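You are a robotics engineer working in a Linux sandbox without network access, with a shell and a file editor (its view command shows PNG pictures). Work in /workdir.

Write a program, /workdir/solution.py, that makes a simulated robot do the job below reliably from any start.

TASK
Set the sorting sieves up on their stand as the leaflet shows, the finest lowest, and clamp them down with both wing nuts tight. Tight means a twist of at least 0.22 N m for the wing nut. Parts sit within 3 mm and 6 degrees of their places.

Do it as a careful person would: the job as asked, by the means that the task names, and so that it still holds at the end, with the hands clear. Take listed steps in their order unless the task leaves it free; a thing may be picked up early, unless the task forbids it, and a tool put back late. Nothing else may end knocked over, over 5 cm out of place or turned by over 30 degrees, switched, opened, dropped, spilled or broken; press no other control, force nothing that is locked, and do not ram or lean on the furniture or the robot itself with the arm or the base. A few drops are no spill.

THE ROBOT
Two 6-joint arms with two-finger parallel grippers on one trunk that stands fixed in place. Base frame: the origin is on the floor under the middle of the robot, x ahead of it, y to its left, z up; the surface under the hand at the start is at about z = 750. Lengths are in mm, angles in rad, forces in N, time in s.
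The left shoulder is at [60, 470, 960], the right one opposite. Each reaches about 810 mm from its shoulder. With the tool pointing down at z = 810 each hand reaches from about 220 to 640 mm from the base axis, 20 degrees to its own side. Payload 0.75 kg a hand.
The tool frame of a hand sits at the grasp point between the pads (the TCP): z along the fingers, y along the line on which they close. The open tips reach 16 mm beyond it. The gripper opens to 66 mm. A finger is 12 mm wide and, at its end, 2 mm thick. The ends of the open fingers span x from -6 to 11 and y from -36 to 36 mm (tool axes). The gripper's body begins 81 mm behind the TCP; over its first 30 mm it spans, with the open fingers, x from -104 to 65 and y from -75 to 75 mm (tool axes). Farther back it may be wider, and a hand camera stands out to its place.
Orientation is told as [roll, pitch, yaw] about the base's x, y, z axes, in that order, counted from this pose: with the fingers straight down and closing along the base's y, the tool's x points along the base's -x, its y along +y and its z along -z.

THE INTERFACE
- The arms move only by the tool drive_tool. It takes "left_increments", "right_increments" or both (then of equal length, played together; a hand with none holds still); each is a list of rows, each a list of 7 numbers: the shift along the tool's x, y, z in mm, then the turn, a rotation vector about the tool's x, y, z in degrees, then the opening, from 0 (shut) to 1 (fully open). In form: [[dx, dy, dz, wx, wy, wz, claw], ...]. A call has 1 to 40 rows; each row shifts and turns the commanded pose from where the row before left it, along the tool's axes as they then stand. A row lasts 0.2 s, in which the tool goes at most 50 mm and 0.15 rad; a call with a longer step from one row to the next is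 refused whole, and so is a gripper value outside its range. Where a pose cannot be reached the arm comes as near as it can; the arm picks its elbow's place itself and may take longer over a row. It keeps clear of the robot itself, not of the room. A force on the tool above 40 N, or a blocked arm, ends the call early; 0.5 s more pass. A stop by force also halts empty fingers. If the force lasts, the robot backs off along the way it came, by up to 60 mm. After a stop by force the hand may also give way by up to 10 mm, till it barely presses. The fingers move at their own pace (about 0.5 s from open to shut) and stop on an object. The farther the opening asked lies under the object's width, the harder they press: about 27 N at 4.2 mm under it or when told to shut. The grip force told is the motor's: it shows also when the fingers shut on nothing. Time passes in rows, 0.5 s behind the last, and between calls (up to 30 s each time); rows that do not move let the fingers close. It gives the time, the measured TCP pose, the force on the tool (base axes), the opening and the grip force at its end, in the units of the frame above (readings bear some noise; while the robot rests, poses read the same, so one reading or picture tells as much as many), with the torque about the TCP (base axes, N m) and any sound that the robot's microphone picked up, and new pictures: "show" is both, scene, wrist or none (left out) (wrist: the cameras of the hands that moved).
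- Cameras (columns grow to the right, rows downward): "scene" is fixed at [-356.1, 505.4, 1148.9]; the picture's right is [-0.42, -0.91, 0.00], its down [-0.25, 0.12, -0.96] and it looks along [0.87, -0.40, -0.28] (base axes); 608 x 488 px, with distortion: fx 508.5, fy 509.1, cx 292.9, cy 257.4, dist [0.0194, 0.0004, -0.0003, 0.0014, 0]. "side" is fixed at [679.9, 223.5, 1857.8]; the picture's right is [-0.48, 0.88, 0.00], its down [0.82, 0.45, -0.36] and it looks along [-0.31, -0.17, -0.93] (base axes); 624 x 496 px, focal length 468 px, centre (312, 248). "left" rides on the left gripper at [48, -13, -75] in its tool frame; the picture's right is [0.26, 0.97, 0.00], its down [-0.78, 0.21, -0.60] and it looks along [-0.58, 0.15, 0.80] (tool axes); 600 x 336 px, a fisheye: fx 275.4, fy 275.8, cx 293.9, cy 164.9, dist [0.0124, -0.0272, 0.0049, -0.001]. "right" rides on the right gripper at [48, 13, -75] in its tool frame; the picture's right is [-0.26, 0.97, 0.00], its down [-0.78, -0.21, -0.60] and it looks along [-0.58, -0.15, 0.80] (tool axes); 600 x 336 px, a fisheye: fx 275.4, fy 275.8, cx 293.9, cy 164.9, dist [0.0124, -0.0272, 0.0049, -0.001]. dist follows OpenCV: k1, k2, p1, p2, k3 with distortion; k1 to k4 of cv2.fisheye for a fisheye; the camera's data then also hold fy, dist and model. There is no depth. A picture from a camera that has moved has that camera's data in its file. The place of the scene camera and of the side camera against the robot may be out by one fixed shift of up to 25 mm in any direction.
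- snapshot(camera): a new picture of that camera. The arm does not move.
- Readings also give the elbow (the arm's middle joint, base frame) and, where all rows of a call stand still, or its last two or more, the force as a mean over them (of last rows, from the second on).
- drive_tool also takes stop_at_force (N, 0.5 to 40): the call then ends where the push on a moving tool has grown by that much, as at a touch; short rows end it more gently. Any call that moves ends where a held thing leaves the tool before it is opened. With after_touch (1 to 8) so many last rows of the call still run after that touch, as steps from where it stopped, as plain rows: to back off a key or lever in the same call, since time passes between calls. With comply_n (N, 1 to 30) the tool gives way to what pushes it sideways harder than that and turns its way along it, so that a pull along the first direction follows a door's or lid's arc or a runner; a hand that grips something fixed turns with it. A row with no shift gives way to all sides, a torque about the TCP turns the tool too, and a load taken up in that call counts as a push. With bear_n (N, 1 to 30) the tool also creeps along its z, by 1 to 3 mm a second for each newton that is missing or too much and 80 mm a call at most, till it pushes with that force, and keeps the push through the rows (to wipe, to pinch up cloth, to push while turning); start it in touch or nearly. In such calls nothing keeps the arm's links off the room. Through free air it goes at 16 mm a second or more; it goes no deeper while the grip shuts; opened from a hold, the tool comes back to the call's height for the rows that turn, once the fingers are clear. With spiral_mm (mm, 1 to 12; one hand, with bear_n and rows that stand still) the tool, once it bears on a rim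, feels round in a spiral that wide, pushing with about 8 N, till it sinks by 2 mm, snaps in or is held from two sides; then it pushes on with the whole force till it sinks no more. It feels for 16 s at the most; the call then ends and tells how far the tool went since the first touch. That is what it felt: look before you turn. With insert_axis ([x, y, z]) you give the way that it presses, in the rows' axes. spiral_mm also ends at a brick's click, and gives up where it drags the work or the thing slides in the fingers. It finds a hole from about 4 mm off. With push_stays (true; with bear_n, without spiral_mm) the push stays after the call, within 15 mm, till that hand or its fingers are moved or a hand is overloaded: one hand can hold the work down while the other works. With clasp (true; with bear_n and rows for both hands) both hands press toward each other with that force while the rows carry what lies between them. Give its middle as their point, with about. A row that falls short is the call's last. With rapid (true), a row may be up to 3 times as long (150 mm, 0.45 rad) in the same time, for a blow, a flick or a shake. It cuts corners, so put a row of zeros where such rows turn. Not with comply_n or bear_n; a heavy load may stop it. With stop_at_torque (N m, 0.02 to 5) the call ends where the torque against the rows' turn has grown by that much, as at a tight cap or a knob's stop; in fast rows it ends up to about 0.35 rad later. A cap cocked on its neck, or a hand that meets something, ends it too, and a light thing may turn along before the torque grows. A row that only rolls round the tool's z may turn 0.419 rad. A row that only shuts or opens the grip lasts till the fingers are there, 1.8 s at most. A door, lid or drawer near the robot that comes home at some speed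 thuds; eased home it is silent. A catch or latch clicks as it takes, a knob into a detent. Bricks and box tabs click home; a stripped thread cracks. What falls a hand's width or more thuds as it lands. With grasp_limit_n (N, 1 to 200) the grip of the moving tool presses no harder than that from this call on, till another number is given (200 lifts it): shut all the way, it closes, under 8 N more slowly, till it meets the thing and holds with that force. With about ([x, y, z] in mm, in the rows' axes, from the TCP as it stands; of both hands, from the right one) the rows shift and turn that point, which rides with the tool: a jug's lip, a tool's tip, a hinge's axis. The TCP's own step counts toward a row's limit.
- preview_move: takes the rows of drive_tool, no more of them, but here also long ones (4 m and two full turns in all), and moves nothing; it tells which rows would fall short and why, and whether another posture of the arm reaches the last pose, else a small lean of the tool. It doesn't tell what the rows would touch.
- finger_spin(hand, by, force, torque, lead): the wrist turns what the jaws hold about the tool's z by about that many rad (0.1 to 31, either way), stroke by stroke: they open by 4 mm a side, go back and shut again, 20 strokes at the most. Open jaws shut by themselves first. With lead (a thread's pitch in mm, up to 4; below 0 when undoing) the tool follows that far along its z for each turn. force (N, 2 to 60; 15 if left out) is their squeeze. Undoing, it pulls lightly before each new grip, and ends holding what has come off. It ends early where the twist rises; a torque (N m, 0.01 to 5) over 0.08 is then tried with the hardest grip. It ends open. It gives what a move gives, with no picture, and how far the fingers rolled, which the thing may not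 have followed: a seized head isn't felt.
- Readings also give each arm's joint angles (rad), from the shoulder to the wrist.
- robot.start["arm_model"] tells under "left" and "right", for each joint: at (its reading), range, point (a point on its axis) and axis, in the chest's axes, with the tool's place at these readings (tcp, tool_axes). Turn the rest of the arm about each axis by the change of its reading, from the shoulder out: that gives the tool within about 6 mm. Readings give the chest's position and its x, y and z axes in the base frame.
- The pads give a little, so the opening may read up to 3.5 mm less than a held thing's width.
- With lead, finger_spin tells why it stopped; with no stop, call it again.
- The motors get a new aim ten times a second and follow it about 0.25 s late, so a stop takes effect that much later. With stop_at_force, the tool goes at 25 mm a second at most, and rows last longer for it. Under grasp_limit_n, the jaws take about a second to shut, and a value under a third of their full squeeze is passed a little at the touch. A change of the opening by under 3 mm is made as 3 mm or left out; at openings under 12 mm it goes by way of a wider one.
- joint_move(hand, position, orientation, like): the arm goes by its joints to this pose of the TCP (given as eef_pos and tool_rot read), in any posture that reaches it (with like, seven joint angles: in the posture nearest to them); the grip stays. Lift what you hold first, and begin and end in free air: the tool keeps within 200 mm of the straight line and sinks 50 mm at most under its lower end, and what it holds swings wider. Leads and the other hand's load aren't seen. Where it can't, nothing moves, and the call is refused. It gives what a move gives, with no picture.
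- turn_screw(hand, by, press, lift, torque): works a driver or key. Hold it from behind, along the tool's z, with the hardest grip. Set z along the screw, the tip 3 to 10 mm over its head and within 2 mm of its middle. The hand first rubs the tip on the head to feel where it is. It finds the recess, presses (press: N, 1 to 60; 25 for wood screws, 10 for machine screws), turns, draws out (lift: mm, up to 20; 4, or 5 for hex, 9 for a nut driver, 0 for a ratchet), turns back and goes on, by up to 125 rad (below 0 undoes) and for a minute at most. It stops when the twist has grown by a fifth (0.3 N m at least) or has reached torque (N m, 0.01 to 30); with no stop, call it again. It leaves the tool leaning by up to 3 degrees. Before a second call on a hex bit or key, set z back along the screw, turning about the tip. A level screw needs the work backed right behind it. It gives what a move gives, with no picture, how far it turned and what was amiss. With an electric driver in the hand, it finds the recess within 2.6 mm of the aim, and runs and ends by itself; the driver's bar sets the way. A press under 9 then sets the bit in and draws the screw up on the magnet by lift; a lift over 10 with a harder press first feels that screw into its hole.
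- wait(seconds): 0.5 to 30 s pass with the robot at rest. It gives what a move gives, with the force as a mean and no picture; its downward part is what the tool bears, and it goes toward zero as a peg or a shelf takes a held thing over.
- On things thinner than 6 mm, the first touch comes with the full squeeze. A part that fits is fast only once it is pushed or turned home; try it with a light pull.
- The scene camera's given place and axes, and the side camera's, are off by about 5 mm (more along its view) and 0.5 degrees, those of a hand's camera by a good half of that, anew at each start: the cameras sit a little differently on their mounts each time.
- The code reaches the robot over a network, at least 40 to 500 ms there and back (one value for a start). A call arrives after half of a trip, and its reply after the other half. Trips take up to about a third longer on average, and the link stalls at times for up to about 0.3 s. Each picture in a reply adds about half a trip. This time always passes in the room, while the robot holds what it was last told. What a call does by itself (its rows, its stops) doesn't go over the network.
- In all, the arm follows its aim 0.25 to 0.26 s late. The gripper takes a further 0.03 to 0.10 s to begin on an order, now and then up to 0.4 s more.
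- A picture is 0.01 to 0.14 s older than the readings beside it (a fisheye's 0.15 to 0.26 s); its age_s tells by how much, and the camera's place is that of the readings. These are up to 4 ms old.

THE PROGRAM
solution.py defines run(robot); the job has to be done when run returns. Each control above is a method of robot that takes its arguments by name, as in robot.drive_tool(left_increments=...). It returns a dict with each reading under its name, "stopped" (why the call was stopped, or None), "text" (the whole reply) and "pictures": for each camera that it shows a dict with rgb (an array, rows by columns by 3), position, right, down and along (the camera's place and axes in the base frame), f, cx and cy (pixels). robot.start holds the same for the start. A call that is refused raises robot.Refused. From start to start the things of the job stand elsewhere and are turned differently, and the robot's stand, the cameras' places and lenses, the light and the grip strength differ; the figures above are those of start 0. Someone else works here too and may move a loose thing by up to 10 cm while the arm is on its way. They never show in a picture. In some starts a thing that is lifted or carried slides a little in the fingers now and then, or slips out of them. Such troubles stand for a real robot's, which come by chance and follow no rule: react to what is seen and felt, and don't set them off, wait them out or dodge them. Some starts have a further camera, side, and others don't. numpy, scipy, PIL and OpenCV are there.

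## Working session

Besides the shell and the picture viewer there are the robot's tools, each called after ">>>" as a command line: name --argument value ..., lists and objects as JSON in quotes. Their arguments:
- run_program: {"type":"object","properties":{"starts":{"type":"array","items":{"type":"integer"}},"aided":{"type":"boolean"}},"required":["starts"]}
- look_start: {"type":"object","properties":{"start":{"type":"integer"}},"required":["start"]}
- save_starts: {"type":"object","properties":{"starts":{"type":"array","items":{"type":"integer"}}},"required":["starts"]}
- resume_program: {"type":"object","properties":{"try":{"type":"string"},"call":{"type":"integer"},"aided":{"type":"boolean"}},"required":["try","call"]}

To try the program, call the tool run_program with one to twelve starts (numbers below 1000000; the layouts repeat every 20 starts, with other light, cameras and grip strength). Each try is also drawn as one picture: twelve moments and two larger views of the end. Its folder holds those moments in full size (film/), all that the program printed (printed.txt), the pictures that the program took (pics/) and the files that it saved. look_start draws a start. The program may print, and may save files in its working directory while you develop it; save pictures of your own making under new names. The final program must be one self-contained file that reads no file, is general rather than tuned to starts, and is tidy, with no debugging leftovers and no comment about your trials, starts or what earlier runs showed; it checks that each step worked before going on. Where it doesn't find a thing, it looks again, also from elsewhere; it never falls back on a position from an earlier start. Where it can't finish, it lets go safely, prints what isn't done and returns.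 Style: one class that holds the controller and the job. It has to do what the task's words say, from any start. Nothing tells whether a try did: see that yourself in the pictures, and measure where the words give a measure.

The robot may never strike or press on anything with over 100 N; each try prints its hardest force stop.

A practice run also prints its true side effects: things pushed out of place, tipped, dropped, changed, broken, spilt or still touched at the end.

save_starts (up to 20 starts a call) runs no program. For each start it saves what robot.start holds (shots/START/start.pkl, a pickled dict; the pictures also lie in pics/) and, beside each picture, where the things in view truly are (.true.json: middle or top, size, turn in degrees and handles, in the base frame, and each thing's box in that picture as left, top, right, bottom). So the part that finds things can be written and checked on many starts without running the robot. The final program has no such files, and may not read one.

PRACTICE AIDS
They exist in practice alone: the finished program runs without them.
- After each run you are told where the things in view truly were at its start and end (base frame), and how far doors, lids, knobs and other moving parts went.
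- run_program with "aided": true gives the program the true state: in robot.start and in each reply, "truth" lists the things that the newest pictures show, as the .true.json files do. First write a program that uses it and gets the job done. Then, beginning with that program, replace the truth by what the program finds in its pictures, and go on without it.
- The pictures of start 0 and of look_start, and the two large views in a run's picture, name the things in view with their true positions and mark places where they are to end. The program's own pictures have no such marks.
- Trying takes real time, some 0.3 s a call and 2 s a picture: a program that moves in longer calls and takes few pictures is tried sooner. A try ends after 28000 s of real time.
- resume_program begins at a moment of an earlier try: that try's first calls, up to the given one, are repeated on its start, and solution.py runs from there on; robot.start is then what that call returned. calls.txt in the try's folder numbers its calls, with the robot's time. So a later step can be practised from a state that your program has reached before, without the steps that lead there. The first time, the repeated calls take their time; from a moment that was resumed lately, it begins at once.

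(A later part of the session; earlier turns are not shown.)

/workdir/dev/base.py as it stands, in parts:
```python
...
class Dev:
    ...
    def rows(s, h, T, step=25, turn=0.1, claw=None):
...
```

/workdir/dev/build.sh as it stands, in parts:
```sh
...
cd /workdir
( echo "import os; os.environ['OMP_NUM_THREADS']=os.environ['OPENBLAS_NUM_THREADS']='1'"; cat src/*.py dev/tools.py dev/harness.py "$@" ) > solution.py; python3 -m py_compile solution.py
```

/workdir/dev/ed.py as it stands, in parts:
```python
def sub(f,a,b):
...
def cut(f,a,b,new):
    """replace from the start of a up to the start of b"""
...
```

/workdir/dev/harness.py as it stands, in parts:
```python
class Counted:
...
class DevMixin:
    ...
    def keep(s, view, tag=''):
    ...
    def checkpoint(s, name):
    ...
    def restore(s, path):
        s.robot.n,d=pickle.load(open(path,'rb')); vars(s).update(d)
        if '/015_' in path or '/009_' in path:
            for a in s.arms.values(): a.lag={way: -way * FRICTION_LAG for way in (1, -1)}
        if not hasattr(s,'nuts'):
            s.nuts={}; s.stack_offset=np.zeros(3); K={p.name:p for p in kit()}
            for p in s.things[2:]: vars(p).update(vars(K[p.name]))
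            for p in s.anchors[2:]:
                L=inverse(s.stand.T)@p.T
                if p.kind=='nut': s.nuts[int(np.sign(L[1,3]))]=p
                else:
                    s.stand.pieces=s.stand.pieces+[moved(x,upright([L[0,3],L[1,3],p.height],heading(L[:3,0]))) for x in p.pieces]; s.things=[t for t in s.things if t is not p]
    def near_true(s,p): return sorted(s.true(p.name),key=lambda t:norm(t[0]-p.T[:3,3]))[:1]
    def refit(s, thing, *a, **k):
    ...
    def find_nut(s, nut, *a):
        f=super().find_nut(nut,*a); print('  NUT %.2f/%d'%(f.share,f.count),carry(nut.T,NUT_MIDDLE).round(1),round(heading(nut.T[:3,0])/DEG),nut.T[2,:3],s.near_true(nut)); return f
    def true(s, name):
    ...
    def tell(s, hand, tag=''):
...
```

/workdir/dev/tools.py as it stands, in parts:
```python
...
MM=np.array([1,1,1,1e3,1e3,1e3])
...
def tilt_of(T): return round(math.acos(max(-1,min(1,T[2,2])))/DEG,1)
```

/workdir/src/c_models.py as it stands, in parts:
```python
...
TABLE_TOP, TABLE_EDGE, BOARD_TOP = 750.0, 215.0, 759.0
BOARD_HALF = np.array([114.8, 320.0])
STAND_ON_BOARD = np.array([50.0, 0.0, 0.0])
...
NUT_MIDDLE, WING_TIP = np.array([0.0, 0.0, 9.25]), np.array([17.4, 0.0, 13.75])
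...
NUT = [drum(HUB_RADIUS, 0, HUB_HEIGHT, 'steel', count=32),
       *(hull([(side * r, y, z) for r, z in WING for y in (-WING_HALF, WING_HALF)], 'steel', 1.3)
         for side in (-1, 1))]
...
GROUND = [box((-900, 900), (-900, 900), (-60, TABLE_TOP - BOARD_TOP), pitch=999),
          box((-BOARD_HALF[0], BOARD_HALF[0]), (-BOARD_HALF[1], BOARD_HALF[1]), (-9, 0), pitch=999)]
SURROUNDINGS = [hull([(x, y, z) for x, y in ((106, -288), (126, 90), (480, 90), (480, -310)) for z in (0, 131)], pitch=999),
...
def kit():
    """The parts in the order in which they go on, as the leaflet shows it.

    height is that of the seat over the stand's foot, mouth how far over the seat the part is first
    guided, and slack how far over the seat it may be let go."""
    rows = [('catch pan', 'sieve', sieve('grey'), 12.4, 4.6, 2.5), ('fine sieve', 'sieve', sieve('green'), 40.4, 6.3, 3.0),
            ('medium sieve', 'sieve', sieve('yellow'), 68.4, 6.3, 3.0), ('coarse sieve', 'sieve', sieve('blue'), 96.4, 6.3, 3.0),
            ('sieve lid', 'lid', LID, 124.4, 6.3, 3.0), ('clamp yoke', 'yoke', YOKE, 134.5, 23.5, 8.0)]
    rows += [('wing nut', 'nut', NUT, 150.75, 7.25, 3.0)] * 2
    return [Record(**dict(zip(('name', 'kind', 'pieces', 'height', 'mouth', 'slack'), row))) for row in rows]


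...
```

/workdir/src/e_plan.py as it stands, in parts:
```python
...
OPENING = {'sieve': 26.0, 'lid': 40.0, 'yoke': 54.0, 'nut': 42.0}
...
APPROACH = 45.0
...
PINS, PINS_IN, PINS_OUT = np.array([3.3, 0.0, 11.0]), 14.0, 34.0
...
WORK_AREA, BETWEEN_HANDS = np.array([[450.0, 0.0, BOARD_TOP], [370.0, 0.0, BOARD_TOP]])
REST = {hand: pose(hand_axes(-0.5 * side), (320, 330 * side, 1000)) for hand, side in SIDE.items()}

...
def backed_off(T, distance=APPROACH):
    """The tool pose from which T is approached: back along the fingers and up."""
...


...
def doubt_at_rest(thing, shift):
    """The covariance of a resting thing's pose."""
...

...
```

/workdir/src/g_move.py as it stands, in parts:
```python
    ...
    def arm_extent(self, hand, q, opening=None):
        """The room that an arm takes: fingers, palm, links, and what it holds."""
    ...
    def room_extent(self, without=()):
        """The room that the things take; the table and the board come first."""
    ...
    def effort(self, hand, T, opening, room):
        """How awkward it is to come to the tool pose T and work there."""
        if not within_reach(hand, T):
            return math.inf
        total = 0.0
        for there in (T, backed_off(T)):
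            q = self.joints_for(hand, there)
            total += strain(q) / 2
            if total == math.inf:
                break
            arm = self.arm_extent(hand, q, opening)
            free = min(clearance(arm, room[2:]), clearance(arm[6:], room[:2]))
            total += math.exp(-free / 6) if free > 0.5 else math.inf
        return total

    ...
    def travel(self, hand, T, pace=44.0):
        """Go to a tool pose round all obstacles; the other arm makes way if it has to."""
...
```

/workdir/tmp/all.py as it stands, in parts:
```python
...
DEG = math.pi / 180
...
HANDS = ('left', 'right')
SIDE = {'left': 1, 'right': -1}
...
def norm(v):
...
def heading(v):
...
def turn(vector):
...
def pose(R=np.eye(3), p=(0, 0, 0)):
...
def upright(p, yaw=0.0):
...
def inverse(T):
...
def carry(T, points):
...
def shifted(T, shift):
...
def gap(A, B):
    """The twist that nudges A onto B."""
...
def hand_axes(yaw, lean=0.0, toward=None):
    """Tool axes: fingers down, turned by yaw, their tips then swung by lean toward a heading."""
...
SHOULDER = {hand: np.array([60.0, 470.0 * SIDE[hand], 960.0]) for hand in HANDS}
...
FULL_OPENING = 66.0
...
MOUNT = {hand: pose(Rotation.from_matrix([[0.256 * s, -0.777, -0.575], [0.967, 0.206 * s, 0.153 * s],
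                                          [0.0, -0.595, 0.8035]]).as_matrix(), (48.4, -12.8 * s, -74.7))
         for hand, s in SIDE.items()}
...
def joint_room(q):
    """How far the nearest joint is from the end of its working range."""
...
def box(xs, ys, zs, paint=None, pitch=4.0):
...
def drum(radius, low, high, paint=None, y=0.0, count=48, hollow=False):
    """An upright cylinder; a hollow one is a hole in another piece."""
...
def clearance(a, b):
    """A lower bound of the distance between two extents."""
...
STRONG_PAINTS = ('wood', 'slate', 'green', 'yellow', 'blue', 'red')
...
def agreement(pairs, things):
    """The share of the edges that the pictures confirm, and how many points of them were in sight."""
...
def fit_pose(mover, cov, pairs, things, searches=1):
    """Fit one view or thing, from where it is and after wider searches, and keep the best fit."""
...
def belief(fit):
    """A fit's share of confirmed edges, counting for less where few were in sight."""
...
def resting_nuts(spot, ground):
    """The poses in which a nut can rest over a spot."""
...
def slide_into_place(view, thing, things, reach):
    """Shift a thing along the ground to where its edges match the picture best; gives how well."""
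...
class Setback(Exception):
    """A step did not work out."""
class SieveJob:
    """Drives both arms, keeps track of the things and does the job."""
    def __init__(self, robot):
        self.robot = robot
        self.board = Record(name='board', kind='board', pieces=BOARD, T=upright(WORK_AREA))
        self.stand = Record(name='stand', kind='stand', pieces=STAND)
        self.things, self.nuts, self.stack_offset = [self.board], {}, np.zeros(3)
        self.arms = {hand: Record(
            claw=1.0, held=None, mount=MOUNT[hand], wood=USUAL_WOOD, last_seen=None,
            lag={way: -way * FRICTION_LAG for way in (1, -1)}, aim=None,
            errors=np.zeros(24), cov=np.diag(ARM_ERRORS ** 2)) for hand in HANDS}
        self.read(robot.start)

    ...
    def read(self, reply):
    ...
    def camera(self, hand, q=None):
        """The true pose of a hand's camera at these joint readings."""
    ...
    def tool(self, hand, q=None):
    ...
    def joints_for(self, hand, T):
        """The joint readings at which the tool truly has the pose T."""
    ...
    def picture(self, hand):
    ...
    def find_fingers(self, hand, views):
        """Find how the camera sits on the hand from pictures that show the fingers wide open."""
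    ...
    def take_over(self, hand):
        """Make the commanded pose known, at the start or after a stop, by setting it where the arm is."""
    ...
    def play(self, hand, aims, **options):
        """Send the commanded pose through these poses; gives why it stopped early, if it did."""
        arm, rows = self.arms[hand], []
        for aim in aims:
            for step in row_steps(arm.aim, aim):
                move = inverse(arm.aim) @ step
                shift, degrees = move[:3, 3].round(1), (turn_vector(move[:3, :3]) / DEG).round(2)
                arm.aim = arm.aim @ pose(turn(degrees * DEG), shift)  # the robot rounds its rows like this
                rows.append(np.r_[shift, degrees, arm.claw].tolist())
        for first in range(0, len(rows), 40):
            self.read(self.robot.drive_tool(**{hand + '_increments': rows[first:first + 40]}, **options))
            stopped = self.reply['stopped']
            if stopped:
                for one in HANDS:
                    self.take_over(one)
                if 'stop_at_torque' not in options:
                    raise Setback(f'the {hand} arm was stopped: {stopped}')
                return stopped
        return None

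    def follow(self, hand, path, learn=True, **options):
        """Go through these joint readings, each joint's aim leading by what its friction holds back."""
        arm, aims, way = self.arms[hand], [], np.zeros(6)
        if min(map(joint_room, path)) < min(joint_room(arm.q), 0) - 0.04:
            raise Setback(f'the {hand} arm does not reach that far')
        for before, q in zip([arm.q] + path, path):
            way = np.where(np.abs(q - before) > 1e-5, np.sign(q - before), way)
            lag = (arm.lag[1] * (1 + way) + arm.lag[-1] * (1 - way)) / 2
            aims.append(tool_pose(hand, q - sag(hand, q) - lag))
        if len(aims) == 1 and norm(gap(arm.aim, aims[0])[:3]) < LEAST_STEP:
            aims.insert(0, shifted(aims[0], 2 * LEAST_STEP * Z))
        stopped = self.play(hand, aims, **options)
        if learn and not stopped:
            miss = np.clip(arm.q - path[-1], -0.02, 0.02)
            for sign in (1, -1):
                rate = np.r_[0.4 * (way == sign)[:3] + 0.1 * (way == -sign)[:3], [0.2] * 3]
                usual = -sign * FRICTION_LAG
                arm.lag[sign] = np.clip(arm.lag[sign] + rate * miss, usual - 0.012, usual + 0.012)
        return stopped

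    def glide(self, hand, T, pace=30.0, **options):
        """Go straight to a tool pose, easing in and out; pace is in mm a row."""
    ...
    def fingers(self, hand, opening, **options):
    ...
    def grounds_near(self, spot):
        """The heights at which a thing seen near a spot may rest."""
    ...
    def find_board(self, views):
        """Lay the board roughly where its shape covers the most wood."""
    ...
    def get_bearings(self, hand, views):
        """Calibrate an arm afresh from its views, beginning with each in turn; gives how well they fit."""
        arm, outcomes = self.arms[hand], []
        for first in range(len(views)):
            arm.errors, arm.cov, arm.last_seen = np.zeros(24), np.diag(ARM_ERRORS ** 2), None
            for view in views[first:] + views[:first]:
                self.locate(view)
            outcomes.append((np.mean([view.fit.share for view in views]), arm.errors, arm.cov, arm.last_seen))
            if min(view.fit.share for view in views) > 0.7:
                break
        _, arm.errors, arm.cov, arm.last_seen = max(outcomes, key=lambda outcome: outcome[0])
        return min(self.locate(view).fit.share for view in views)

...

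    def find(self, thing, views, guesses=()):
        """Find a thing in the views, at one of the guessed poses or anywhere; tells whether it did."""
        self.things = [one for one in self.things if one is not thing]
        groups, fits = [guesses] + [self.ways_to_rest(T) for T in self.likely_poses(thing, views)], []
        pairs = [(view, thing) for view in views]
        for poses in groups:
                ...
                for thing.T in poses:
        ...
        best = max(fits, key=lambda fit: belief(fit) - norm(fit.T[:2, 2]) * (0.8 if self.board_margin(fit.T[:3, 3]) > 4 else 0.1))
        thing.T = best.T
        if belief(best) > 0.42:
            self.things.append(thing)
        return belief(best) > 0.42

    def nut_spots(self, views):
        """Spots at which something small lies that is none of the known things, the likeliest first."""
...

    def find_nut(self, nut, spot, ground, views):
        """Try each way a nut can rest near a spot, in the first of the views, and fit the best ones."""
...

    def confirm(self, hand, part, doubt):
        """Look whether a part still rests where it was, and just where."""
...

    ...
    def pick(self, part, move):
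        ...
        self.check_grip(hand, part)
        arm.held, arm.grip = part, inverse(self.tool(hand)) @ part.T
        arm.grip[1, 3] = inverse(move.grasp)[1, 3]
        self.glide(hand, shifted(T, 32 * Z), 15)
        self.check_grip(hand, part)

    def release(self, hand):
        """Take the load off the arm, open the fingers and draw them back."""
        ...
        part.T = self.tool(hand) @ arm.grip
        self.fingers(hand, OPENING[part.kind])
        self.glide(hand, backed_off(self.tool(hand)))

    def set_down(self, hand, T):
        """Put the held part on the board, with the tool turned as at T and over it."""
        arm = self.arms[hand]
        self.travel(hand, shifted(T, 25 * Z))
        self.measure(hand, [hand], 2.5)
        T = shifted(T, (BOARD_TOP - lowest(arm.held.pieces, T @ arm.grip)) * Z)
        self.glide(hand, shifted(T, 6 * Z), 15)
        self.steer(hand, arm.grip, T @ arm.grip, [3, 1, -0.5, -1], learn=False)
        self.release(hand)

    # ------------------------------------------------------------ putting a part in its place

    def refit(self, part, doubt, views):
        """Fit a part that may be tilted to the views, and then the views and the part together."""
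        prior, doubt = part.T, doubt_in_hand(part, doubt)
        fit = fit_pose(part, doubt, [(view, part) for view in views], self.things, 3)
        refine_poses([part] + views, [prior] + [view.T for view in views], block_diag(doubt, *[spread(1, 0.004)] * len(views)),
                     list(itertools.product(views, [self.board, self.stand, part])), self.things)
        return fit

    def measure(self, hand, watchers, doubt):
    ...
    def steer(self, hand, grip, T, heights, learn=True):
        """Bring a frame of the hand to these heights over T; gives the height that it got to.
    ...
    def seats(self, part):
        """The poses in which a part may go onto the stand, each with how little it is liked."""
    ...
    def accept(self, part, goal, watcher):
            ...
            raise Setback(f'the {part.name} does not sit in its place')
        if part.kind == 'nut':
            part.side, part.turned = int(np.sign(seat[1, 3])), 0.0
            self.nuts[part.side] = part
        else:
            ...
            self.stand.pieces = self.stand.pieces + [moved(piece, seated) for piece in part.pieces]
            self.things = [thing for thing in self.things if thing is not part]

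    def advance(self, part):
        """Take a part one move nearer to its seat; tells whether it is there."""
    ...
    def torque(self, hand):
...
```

```bash
cd /workdir; cat > tmp/ed1.py <<'E'
exec(open('/workdir/dev/ed.py').read())
sub('src/c_models.py',"""          box((-BOARD_HALF[0], BOARD_HALF[0]), (-BOARD_HALF[1], BOARD_HALF[1]), (-9, 0), pitch=999)]""",
"""          box(*np.outer(BOARD_HALF + 1, (-1, 1)), (-9, -3), pitch=999)]""")
sub('src/g_move.py',"total += math.exp(-free / 6) if free > 0.5 else math.inf","total += math.exp(-free / 6) if free > 0.5 and clearance(arm[:6], room[1:2]) > 0 else math.inf")
sub('src/e_plan.py',"REST = {","""FIRST_LOOK = {hand: pose(hand_axes(0.26 * side, -0.14, 0.0), (290, 150 * side, 1050)) for hand, side in SIDE.items()}
# From where the left hand looks the board over: its place on the board's axes, then yaw, lean and heading in degrees.
SURVEY = [(-90, 170, 206, 65, 22, -60), (-100, 180, 206, -60, 15, -45), (-170, 300, 201, -75, 0, 0),
          (-50, 240, 201, 0, 30, -135), (-200, 150, 261, -15, 20, -45)]
REST = {""")
f='src/f_core.py'
sub(f,"""        self.things, self.nuts, self.stack_offset = [self.board], {}, np.zeros(3)
""","""        self.things, self.nuts, self.stack_offset = [self.board], {}, np.zeros(3)
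        self.loose, self.spots, self.surveys = kit(), [], 0
""")
cut(f,"        for first in range(0, len(rows), 40):","    def follow",'''        for first in range(0, len(rows), 40):
            try:
                self.read(self.robot.drive_tool(**{hand + '_increments': rows[first:first + 40]}, **options))
                stopped = self.reply['stopped']
            except self.robot.Refused as refusal:
                stopped = str(refusal)
            if stopped:
                for one in HANDS:
                    self.take_over(one)
                if 'stop_at_torque' not in options:
                    raise Setback(f'the {hand} arm was stopped: {stopped}')
                return stopped
        return None

''')
sub('src/c_models.py',"""    return [Record(**dict(zip(('name', 'kind', 'pieces', 'height', 'mouth', 'slack'), row))) for row in rows]""",
"""    return [Record(T=None, **dict(zip(('name', 'kind', 'pieces', 'height', 'mouth', 'slack'), row))) for row in rows]""")
f='src/h_find.py'
sub(f,"""        self.things = [one for one in self.things if one is not thing]
        groups""","""        self.forget(thing)
        groups""")
sub(f,"""        thing.T = best.T
        if belief(best) > 0.42:
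            self.things.append(thing)
        return belief(best) > 0.42
""","""        thing.T = best.T
        return belief(best) > 0.42
""")
sub(f,"    def find(self, thing,",'''    def forget(self, thing):
        self.things = [one for one in self.things if one is not thing]

    def find(self, thing,''')
open('/workdir/src/h_find.py','a').write('''
    def find_nut(self, nut, spot, views):
        """Try each way a nut can rest near a spot, in the first of the views, and fit the best ones."""
        tried, fits = [], []
        for ground in self.grounds_near(spot):
            for nut.T in resting_nuts(spot, ground):
                tried.append((slide_into_place(views[0], nut, self.things, 11), nut.T))
        for _, nut.T in sorted(tried, key=lambda one: -one[0])[:12]:
            fits.append(fit_pose(nut, doubt_at_rest(nut, 1.5), [(view, nut) for view in views], self.things, 0))
        best = max(fits, key=belief)
        nut.T = best.T
        return belief(best) > 0.42

    def close_ups(self, spot):
        """Two near views of a spot, from different sides."""
        room, options, views = self.room_extent(), [], []
        for hand, yaw, lean, swing in itertools.product(HANDS, np.arange(-90, 91, 30) * DEG, (0, 0.25, 0.5), (-0.7, 0, 0.7)):
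            outward = heading(spot - SHOULDER[hand])
            R = hand_axes(outward + yaw, lean, outward + swing)
            T = pose(R, spot - R @ (-10, 0, 75))
            options.append((self.effort(hand, T, FULL_OPENING, room + np.float32([[-10], [10]])) + lean, hand, T))
        for _ in range(2):
            effort, hand, T = min(options, key=lambda option: option[0] + sum(
                3 * math.exp(-norm(carry(option[2], MOUNT[option[1]][:3, 3]) - view.T[:3, 3]) / 50) for view in views))
            if effort < math.inf:
                self.arms[hand].claw = 1.0
                self.travel(hand, T)
                views.append(self.look(hand))
        return views

    def seek_nut(self, nut):
        """Look closely at the likely spots till one of them turns out to be a nut."""
        for spot in self.spots[:5]:
            self.things = [thing for thing in self.things if not (thing is nut or thing.kind == 'spot' and thing.spot is spot)]
            views = self.close_ups(spot)
            self.things.append(nut)
            if views and self.find_nut(nut, spot, views):
                return
            self.forget(nut)

    def look_round(self):
        """Pictures of the whole board from both hands, each time from a little elsewhere."""
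        views, swing = [], 14 * math.sin(2.2 * self.surveys)
        self.surveys += 1
        for x, y, z, yaw, lean, toward in SURVEY:
            for hand, side in SIDE.items():
                self.arms[hand].claw = 1.0
                R = hand_axes(side * (yaw + swing) * DEG, lean * DEG, side * toward * DEG)
                self.travel(hand, self.board.T @ pose(R, (x, side * (y + abs(swing)), z + abs(swing))))
            views += [self.picture(hand) for hand in HANDS]
        return views

    def take_stock(self, views):
        """Find the stand, the loose parts, and the spots where nuts may lie."""
        self.things = [self.board]
        found = self.find(self.stand, views, [self.stand.T])
        self.stand.T = upright(np.r_[self.stand.T[:2, 3], BOARD_TOP], heading(self.stand.T[:3, 0]))
        self.things += [self.stand, *self.nuts.values()]
        if not found:
            raise Setback('the stand is not to be seen')
        large = [part for part in self.loose if part.kind != 'nut']
        for part in sorted(large, key=lambda part: part.pieces[0].paint not in STRONG_PAINTS):
            if self.find(part, views, [] if part.T is None else [part.T, self.seats(part)[0][0]]):
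                self.things.append(part)
        self.spots = self.nut_spots(views)
        self.things += [Record(kind='spot', spot=spot, pieces=[drum(22, -5, 13)], T=pose(p=spot))
                        for spot in self.spots[:len(self.loose) - len(large)]]

    def survey(self):
        self.take_stock([self.locate(view, drift=2) for view in self.look_round()])

    def first_survey(self):
        """Find the board, calibrate both arms on it and find the parts."""
        for hand in HANDS:
            self.take_over(hand)
        for hand in HANDS:
            self.glide(hand, shifted(FIRST_LOOK[hand], 15 * self.surveys * X))
        self.things = [self.board]
        self.find_board([self.picture(hand) for hand in HANDS])
        self.stand.T = self.board.T @ pose(p=STAND_ON_BOARD)
        self.things.append(self.stand)
        views = self.look_round()
        for hand, own in zip(HANDS, (views[0::2], views[1::2])):
            self.find_fingers(hand, own)
            self.get_bearings(hand, own)
        shift = -np.mean([arm.errors[:3] for arm in self.arms.values()], axis=0) * [1, 1, 0]
        self.board.T, self.stand.T = shifted(self.board.T, shift), shifted(self.stand.T, shift)
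        if min(self.get_bearings(hand, own) for hand, own in zip(HANDS, (views[0::2], views[1::2]))) < 0.6:
            raise Setback('the board is not to be made out')
        self.take_stock(views)
''')
sub(f,"        return min(self.locate(view).fit.share for view in views)","        return np.median([self.locate(view).fit.share for view in views])")
sub(f,"if min(view.fit.share for view in views) > 0.7:","if min(view.fit.share for view in views) > 0.66:")
f='src/i_job.py'
cut(f,"    def find_nut(","    def confirm","")
sub(f,"""        arm.held, arm.grip = part, inverse(self.tool(hand)) @ part.T
        arm.grip[1, 3] = inverse(move.grasp)[1, 3]
        self.glide(hand, shifted(T, 32 * Z), 15)
""","""        arm.held, arm.grip, arm.taken_at = part, inverse(self.tool(hand)) @ part.T, T
        arm.grip[1, 3] = inverse(move.grasp)[1, 3]
        self.glide(hand, shifted(T, 32 * Z), 15)
""")
sub(f,"""        self.fingers(hand, OPENING[part.kind])
        self.glide(hand, backed_off(self.tool(hand)))
""","""        self.fingers(hand, OPENING[part.kind])
        self.draw_back(hand)

    def draw_back(self, hand):
        ways = [backed_off(self.tool(hand), distance) for distance in (APPROACH, 30, 15)]
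        self.glide(hand, next((T for T in ways if joint_room(self.joints_for(hand, T)) > 0), ways[-1]))

    def clear_hands(self):
        \"\"\"Put back what a hand still holds, and draw both hands away from the things.\"\"\"
        for hand, arm in self.arms.items():
            if arm.held and arm.opening > 0.6:
                if norm((self.tool(hand) - arm.taken_at)[:2, 3]) > 15:
                    self.steer(hand, arm.grip, self.tool(hand) @ arm.grip, np.arange(2, arm.held.mouth + 10, 3))
                    self.travel(hand, shifted(arm.taken_at, 25 * Z))
                self.glide(hand, shifted(arm.taken_at, 1.5 * Z), 10)
                self.release(hand)
            arm.held = None
            if clearance(self.arm_extent(hand, arm.q), self.room_extent()) < 8:
                self.follow(hand, [arm.q], learn=False)
                if arm.opening > 0.6:
                    self.fingers(hand, max(arm.opening + 6, arm.claw * FULL_OPENING))
                self.draw_back(hand)
""")
sub(f,"""            part.side, part.turned = int(np.sign(seat[1, 3])), 0.0
""","""            part.side, part.turned, part.drags = int(np.sign(seat[1, 3])), 0.0, []
""")
sub(f,"            self.things = [thing for thing in self.things if thing is not part]\n","            self.forget(part)\n")
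sub(f,"""            if part.kind == 'nut':
                self.find_nut(part, carry(part.T, NUT_MIDDLE), BOARD_TOP, [self.look(move.hand)])
""","""            if part.kind == 'nut' and not self.find_nut(part, carry(part.T, NUT_MIDDLE), [self.look(move.hand)]):
                raise Setback('the wing nut has not stayed where it was put')
""")
open('/workdir/src/i_job.py','a').write('''
    def install(self, part):
        if part.kind == 'nut':
            self.seek_nut(part)
        if not any(thing is part for thing in self.things):
            raise Setback(f'the {part.name} is not to be found')
        if not any(self.advance(part) for _ in range(5)):
            raise Setback(f'no way to bring the {part.name} to the stand')
''')
open('/workdir/src/m_run.py','w').write('''
    # ------------------------------------------------------------ the job

    def persist(self, step, *details):
        """Do a step; after a setback, look everything over and do it again."""
        for attempt in range(6):
            try:
                if attempt and step != self.first_survey:
                    self.clear_hands()
                    self.survey()
                return step(*details)
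            except Setback as setback:
                print(f'Setback: {setback}.')
        raise Setback('the same step has failed six times')

    def assemble(self):
        self.persist(self.first_survey)
        while self.loose:
            if self.loose[0].kind == 'nut':
                self.persist(self.survey)
            self.persist(self.install, self.loose[0])
            self.loose.pop(0)

    def clamp(self):
        """Run one nut down, tighten the other against it, then tighten and try both in turn."""
        first, second = self.nuts.values()
        for nut, tight in ((second, False), (first, True), (second, True), (first, True)):
            self.persist(self.screw, nut, tight)

    def stand_back(self):
        self.clear_hands()
        for hand in HANDS:
            self.travel(hand, REST[hand])

    def work(self):
        try:
            self.assemble()
            self.clamp()
            print('Done: the sieves are stacked and both wing nuts are tight.')
        except Setback as setback:
            missing = [f'the {part.name} is not on the stand' for part in self.loose] + ['the clamp is not tight']
            print(f'Not done, as {setback}: {", ".join(missing)}.')
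        for _ in range(2):
            try:
                return self.stand_back()
            except Setback as setback:
                print(f'Setback: {setback}.')
        return None


def run(robot):
    SieveJob(robot).work()
''')
E
python3 tmp/ed1.py
cat > dev/full.py <<'E'
class FullJob(DevJob):
    def locate(s, view, *a, **k):
        T0=s.camera(view.hand,view.q); v=SieveJob.locate(s,view,*a,**k); who=sys._getframe(1).f_code.co_name
        if who=='look': who=sys._getframe(2).f_code.co_name; s.keep(v,who); print(f'   look#{s.nview} c{s.robot.n} t{s.reply["t"]:.0f} {view.hand} {who} {v.fit.share:.2f}/{v.fit.count}',(gap(T0,v.T)*MM).round(1))
        return v
    look=SieveJob.look
    def take_stock(s, views):
        try: super().take_stock(views)
        finally:
            for v in views: s.keep(v,'survey')
            print(f'STOCK #{s.nview-9}-{s.nview} c{s.robot.n} t{s.reply["t"]:.0f}',' '.join(f'{v.fit.share:.2f}/{v.fit.count}' for v in views),'board',s.board.T[:2,3].round(1),s.true('board'))
            for p in s.things[1:]:
                if p.kind!='spot': print('   ',p.name,p.T[:3,3].round(1),tilt_of(p.T),'%.2f/%d'%agreement([(v,p) for v in views],s.things),s.near_true(p))
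            print('    spots',[x[:2].round() for x in s.spots[:4]],s.true('wing nut'))
    def persist(s, step, *d):
        s.checkpoint(str(s.robot.n)); print('STEP',step.__name__,[getattr(x,'name',x) for x in d],f't{s.reply["t"]:.0f}')
        def wrapped(*d):
            try: return step(*d)
            except Setback: print('  at',[f.name for f in traceback.extract_tb(sys.exc_info()[2])][1:],f'c{s.robot.n} t{s.reply["t"]:.0f}'); s.checkpoint(f'{s.robot.n}_fail'); raise
        return super().persist(step if step==s.first_survey else wrapped,*d)
    def accept(s, part, *a):
        super().accept(part,*a); print('ACCEPT',part.name,s.stack_offset,s.near_true(part))
    def set_down(s, hand, T):
        p=s.arms[hand].held; super().set_down(hand,T); print('SETDOWN',p.name,s.near_true(p))
    def turning_posture(s, nut):
        h,q=super().turning_posture(nut); print('TURN',nut.side,h,'lean',180-tilt_of(s.tool(h,q))); return h,q
    def see_wings(s, hand, nut, rolled=0.0):
        t0=nut.turned; super().see_wings(hand,nut,rolled)
        print(f'  WINGS rolled {rolled/DEG:.0f} went {(nut.turned-t0)/DEG:.0f} total {nut.turned/math.tau:.2f}','%.2f/%d'%agreement([(s.arms[hand].view,nut)],s.things),'yaw',round(heading(nut.T[:3,0])/DEG),s.near_true(nut),'stand',s.stand.T[:2,3].round(1),round(heading(s.stand.T[:3,0])/DEG,1))
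    def pins_to(s, hand, nut, heights, **k):
        r=super().pins_to(hand,nut,heights,**k); print('  pins',round(heights[-1]),r.round(1),s.arms[hand].force.round()); return r
    def roll(s, hand, to, limit):
        r=super().roll(hand,to,limit); a=s.arms[hand]; nut=min(s.nuts.values(),key=lambda n:norm(n.T[:3,3]-s.tool(hand)[:3,3]))
        print(f'  roll {to:.2f} {a.q[5]:.2f} M {s.torque(hand):.2f} w {a.opening} g {s.reply[hand+"_grasp_force"]}',(carry(s.tool(hand),PINS)-nut.T[:3,3]).round(1),'' if r else 'STOP',[t[1] for t in s.near_true(nut)]); return r
    def press(s, hand):
        super().press(hand); s.tell(hand,'  press')
    def play(s, *a, **k):
        r=super().play(*a,**k)
        if r: print('  stopped:',r)
        return r
def run(robot):
    try: j=FullJob(Counted(robot)); j.work(); print('END',j.robot.n,j.reply['t'])
    except Exception: traceback.print_exc(file=sys.stdout); j.checkpoint('crash')
    print(' '*3000)
E
python3 - <<'E'
exec(open('/workdir/dev/ed.py').read())
cut('dev/harness.py',"        if '/015_' in path","    def near_true","")
sub('dev/harness.py',"f=super().find_nut(nut,*a); print('  NUT %.2f/%d'%(f.share,f.count),","f=super().find_nut(nut,*a); print('  NUT %.2f/%d'%agreement([(v,nut) for v in a[1]],s.things),")
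cut('dev/harness.py',"KIND={",None,"")
E
dev/build.sh dev/full.py && echo built; python3 -m pyflakes tmp/all.py 2>&1 | head -3
```

```text
built
python3.13: No module named pyflakes
```

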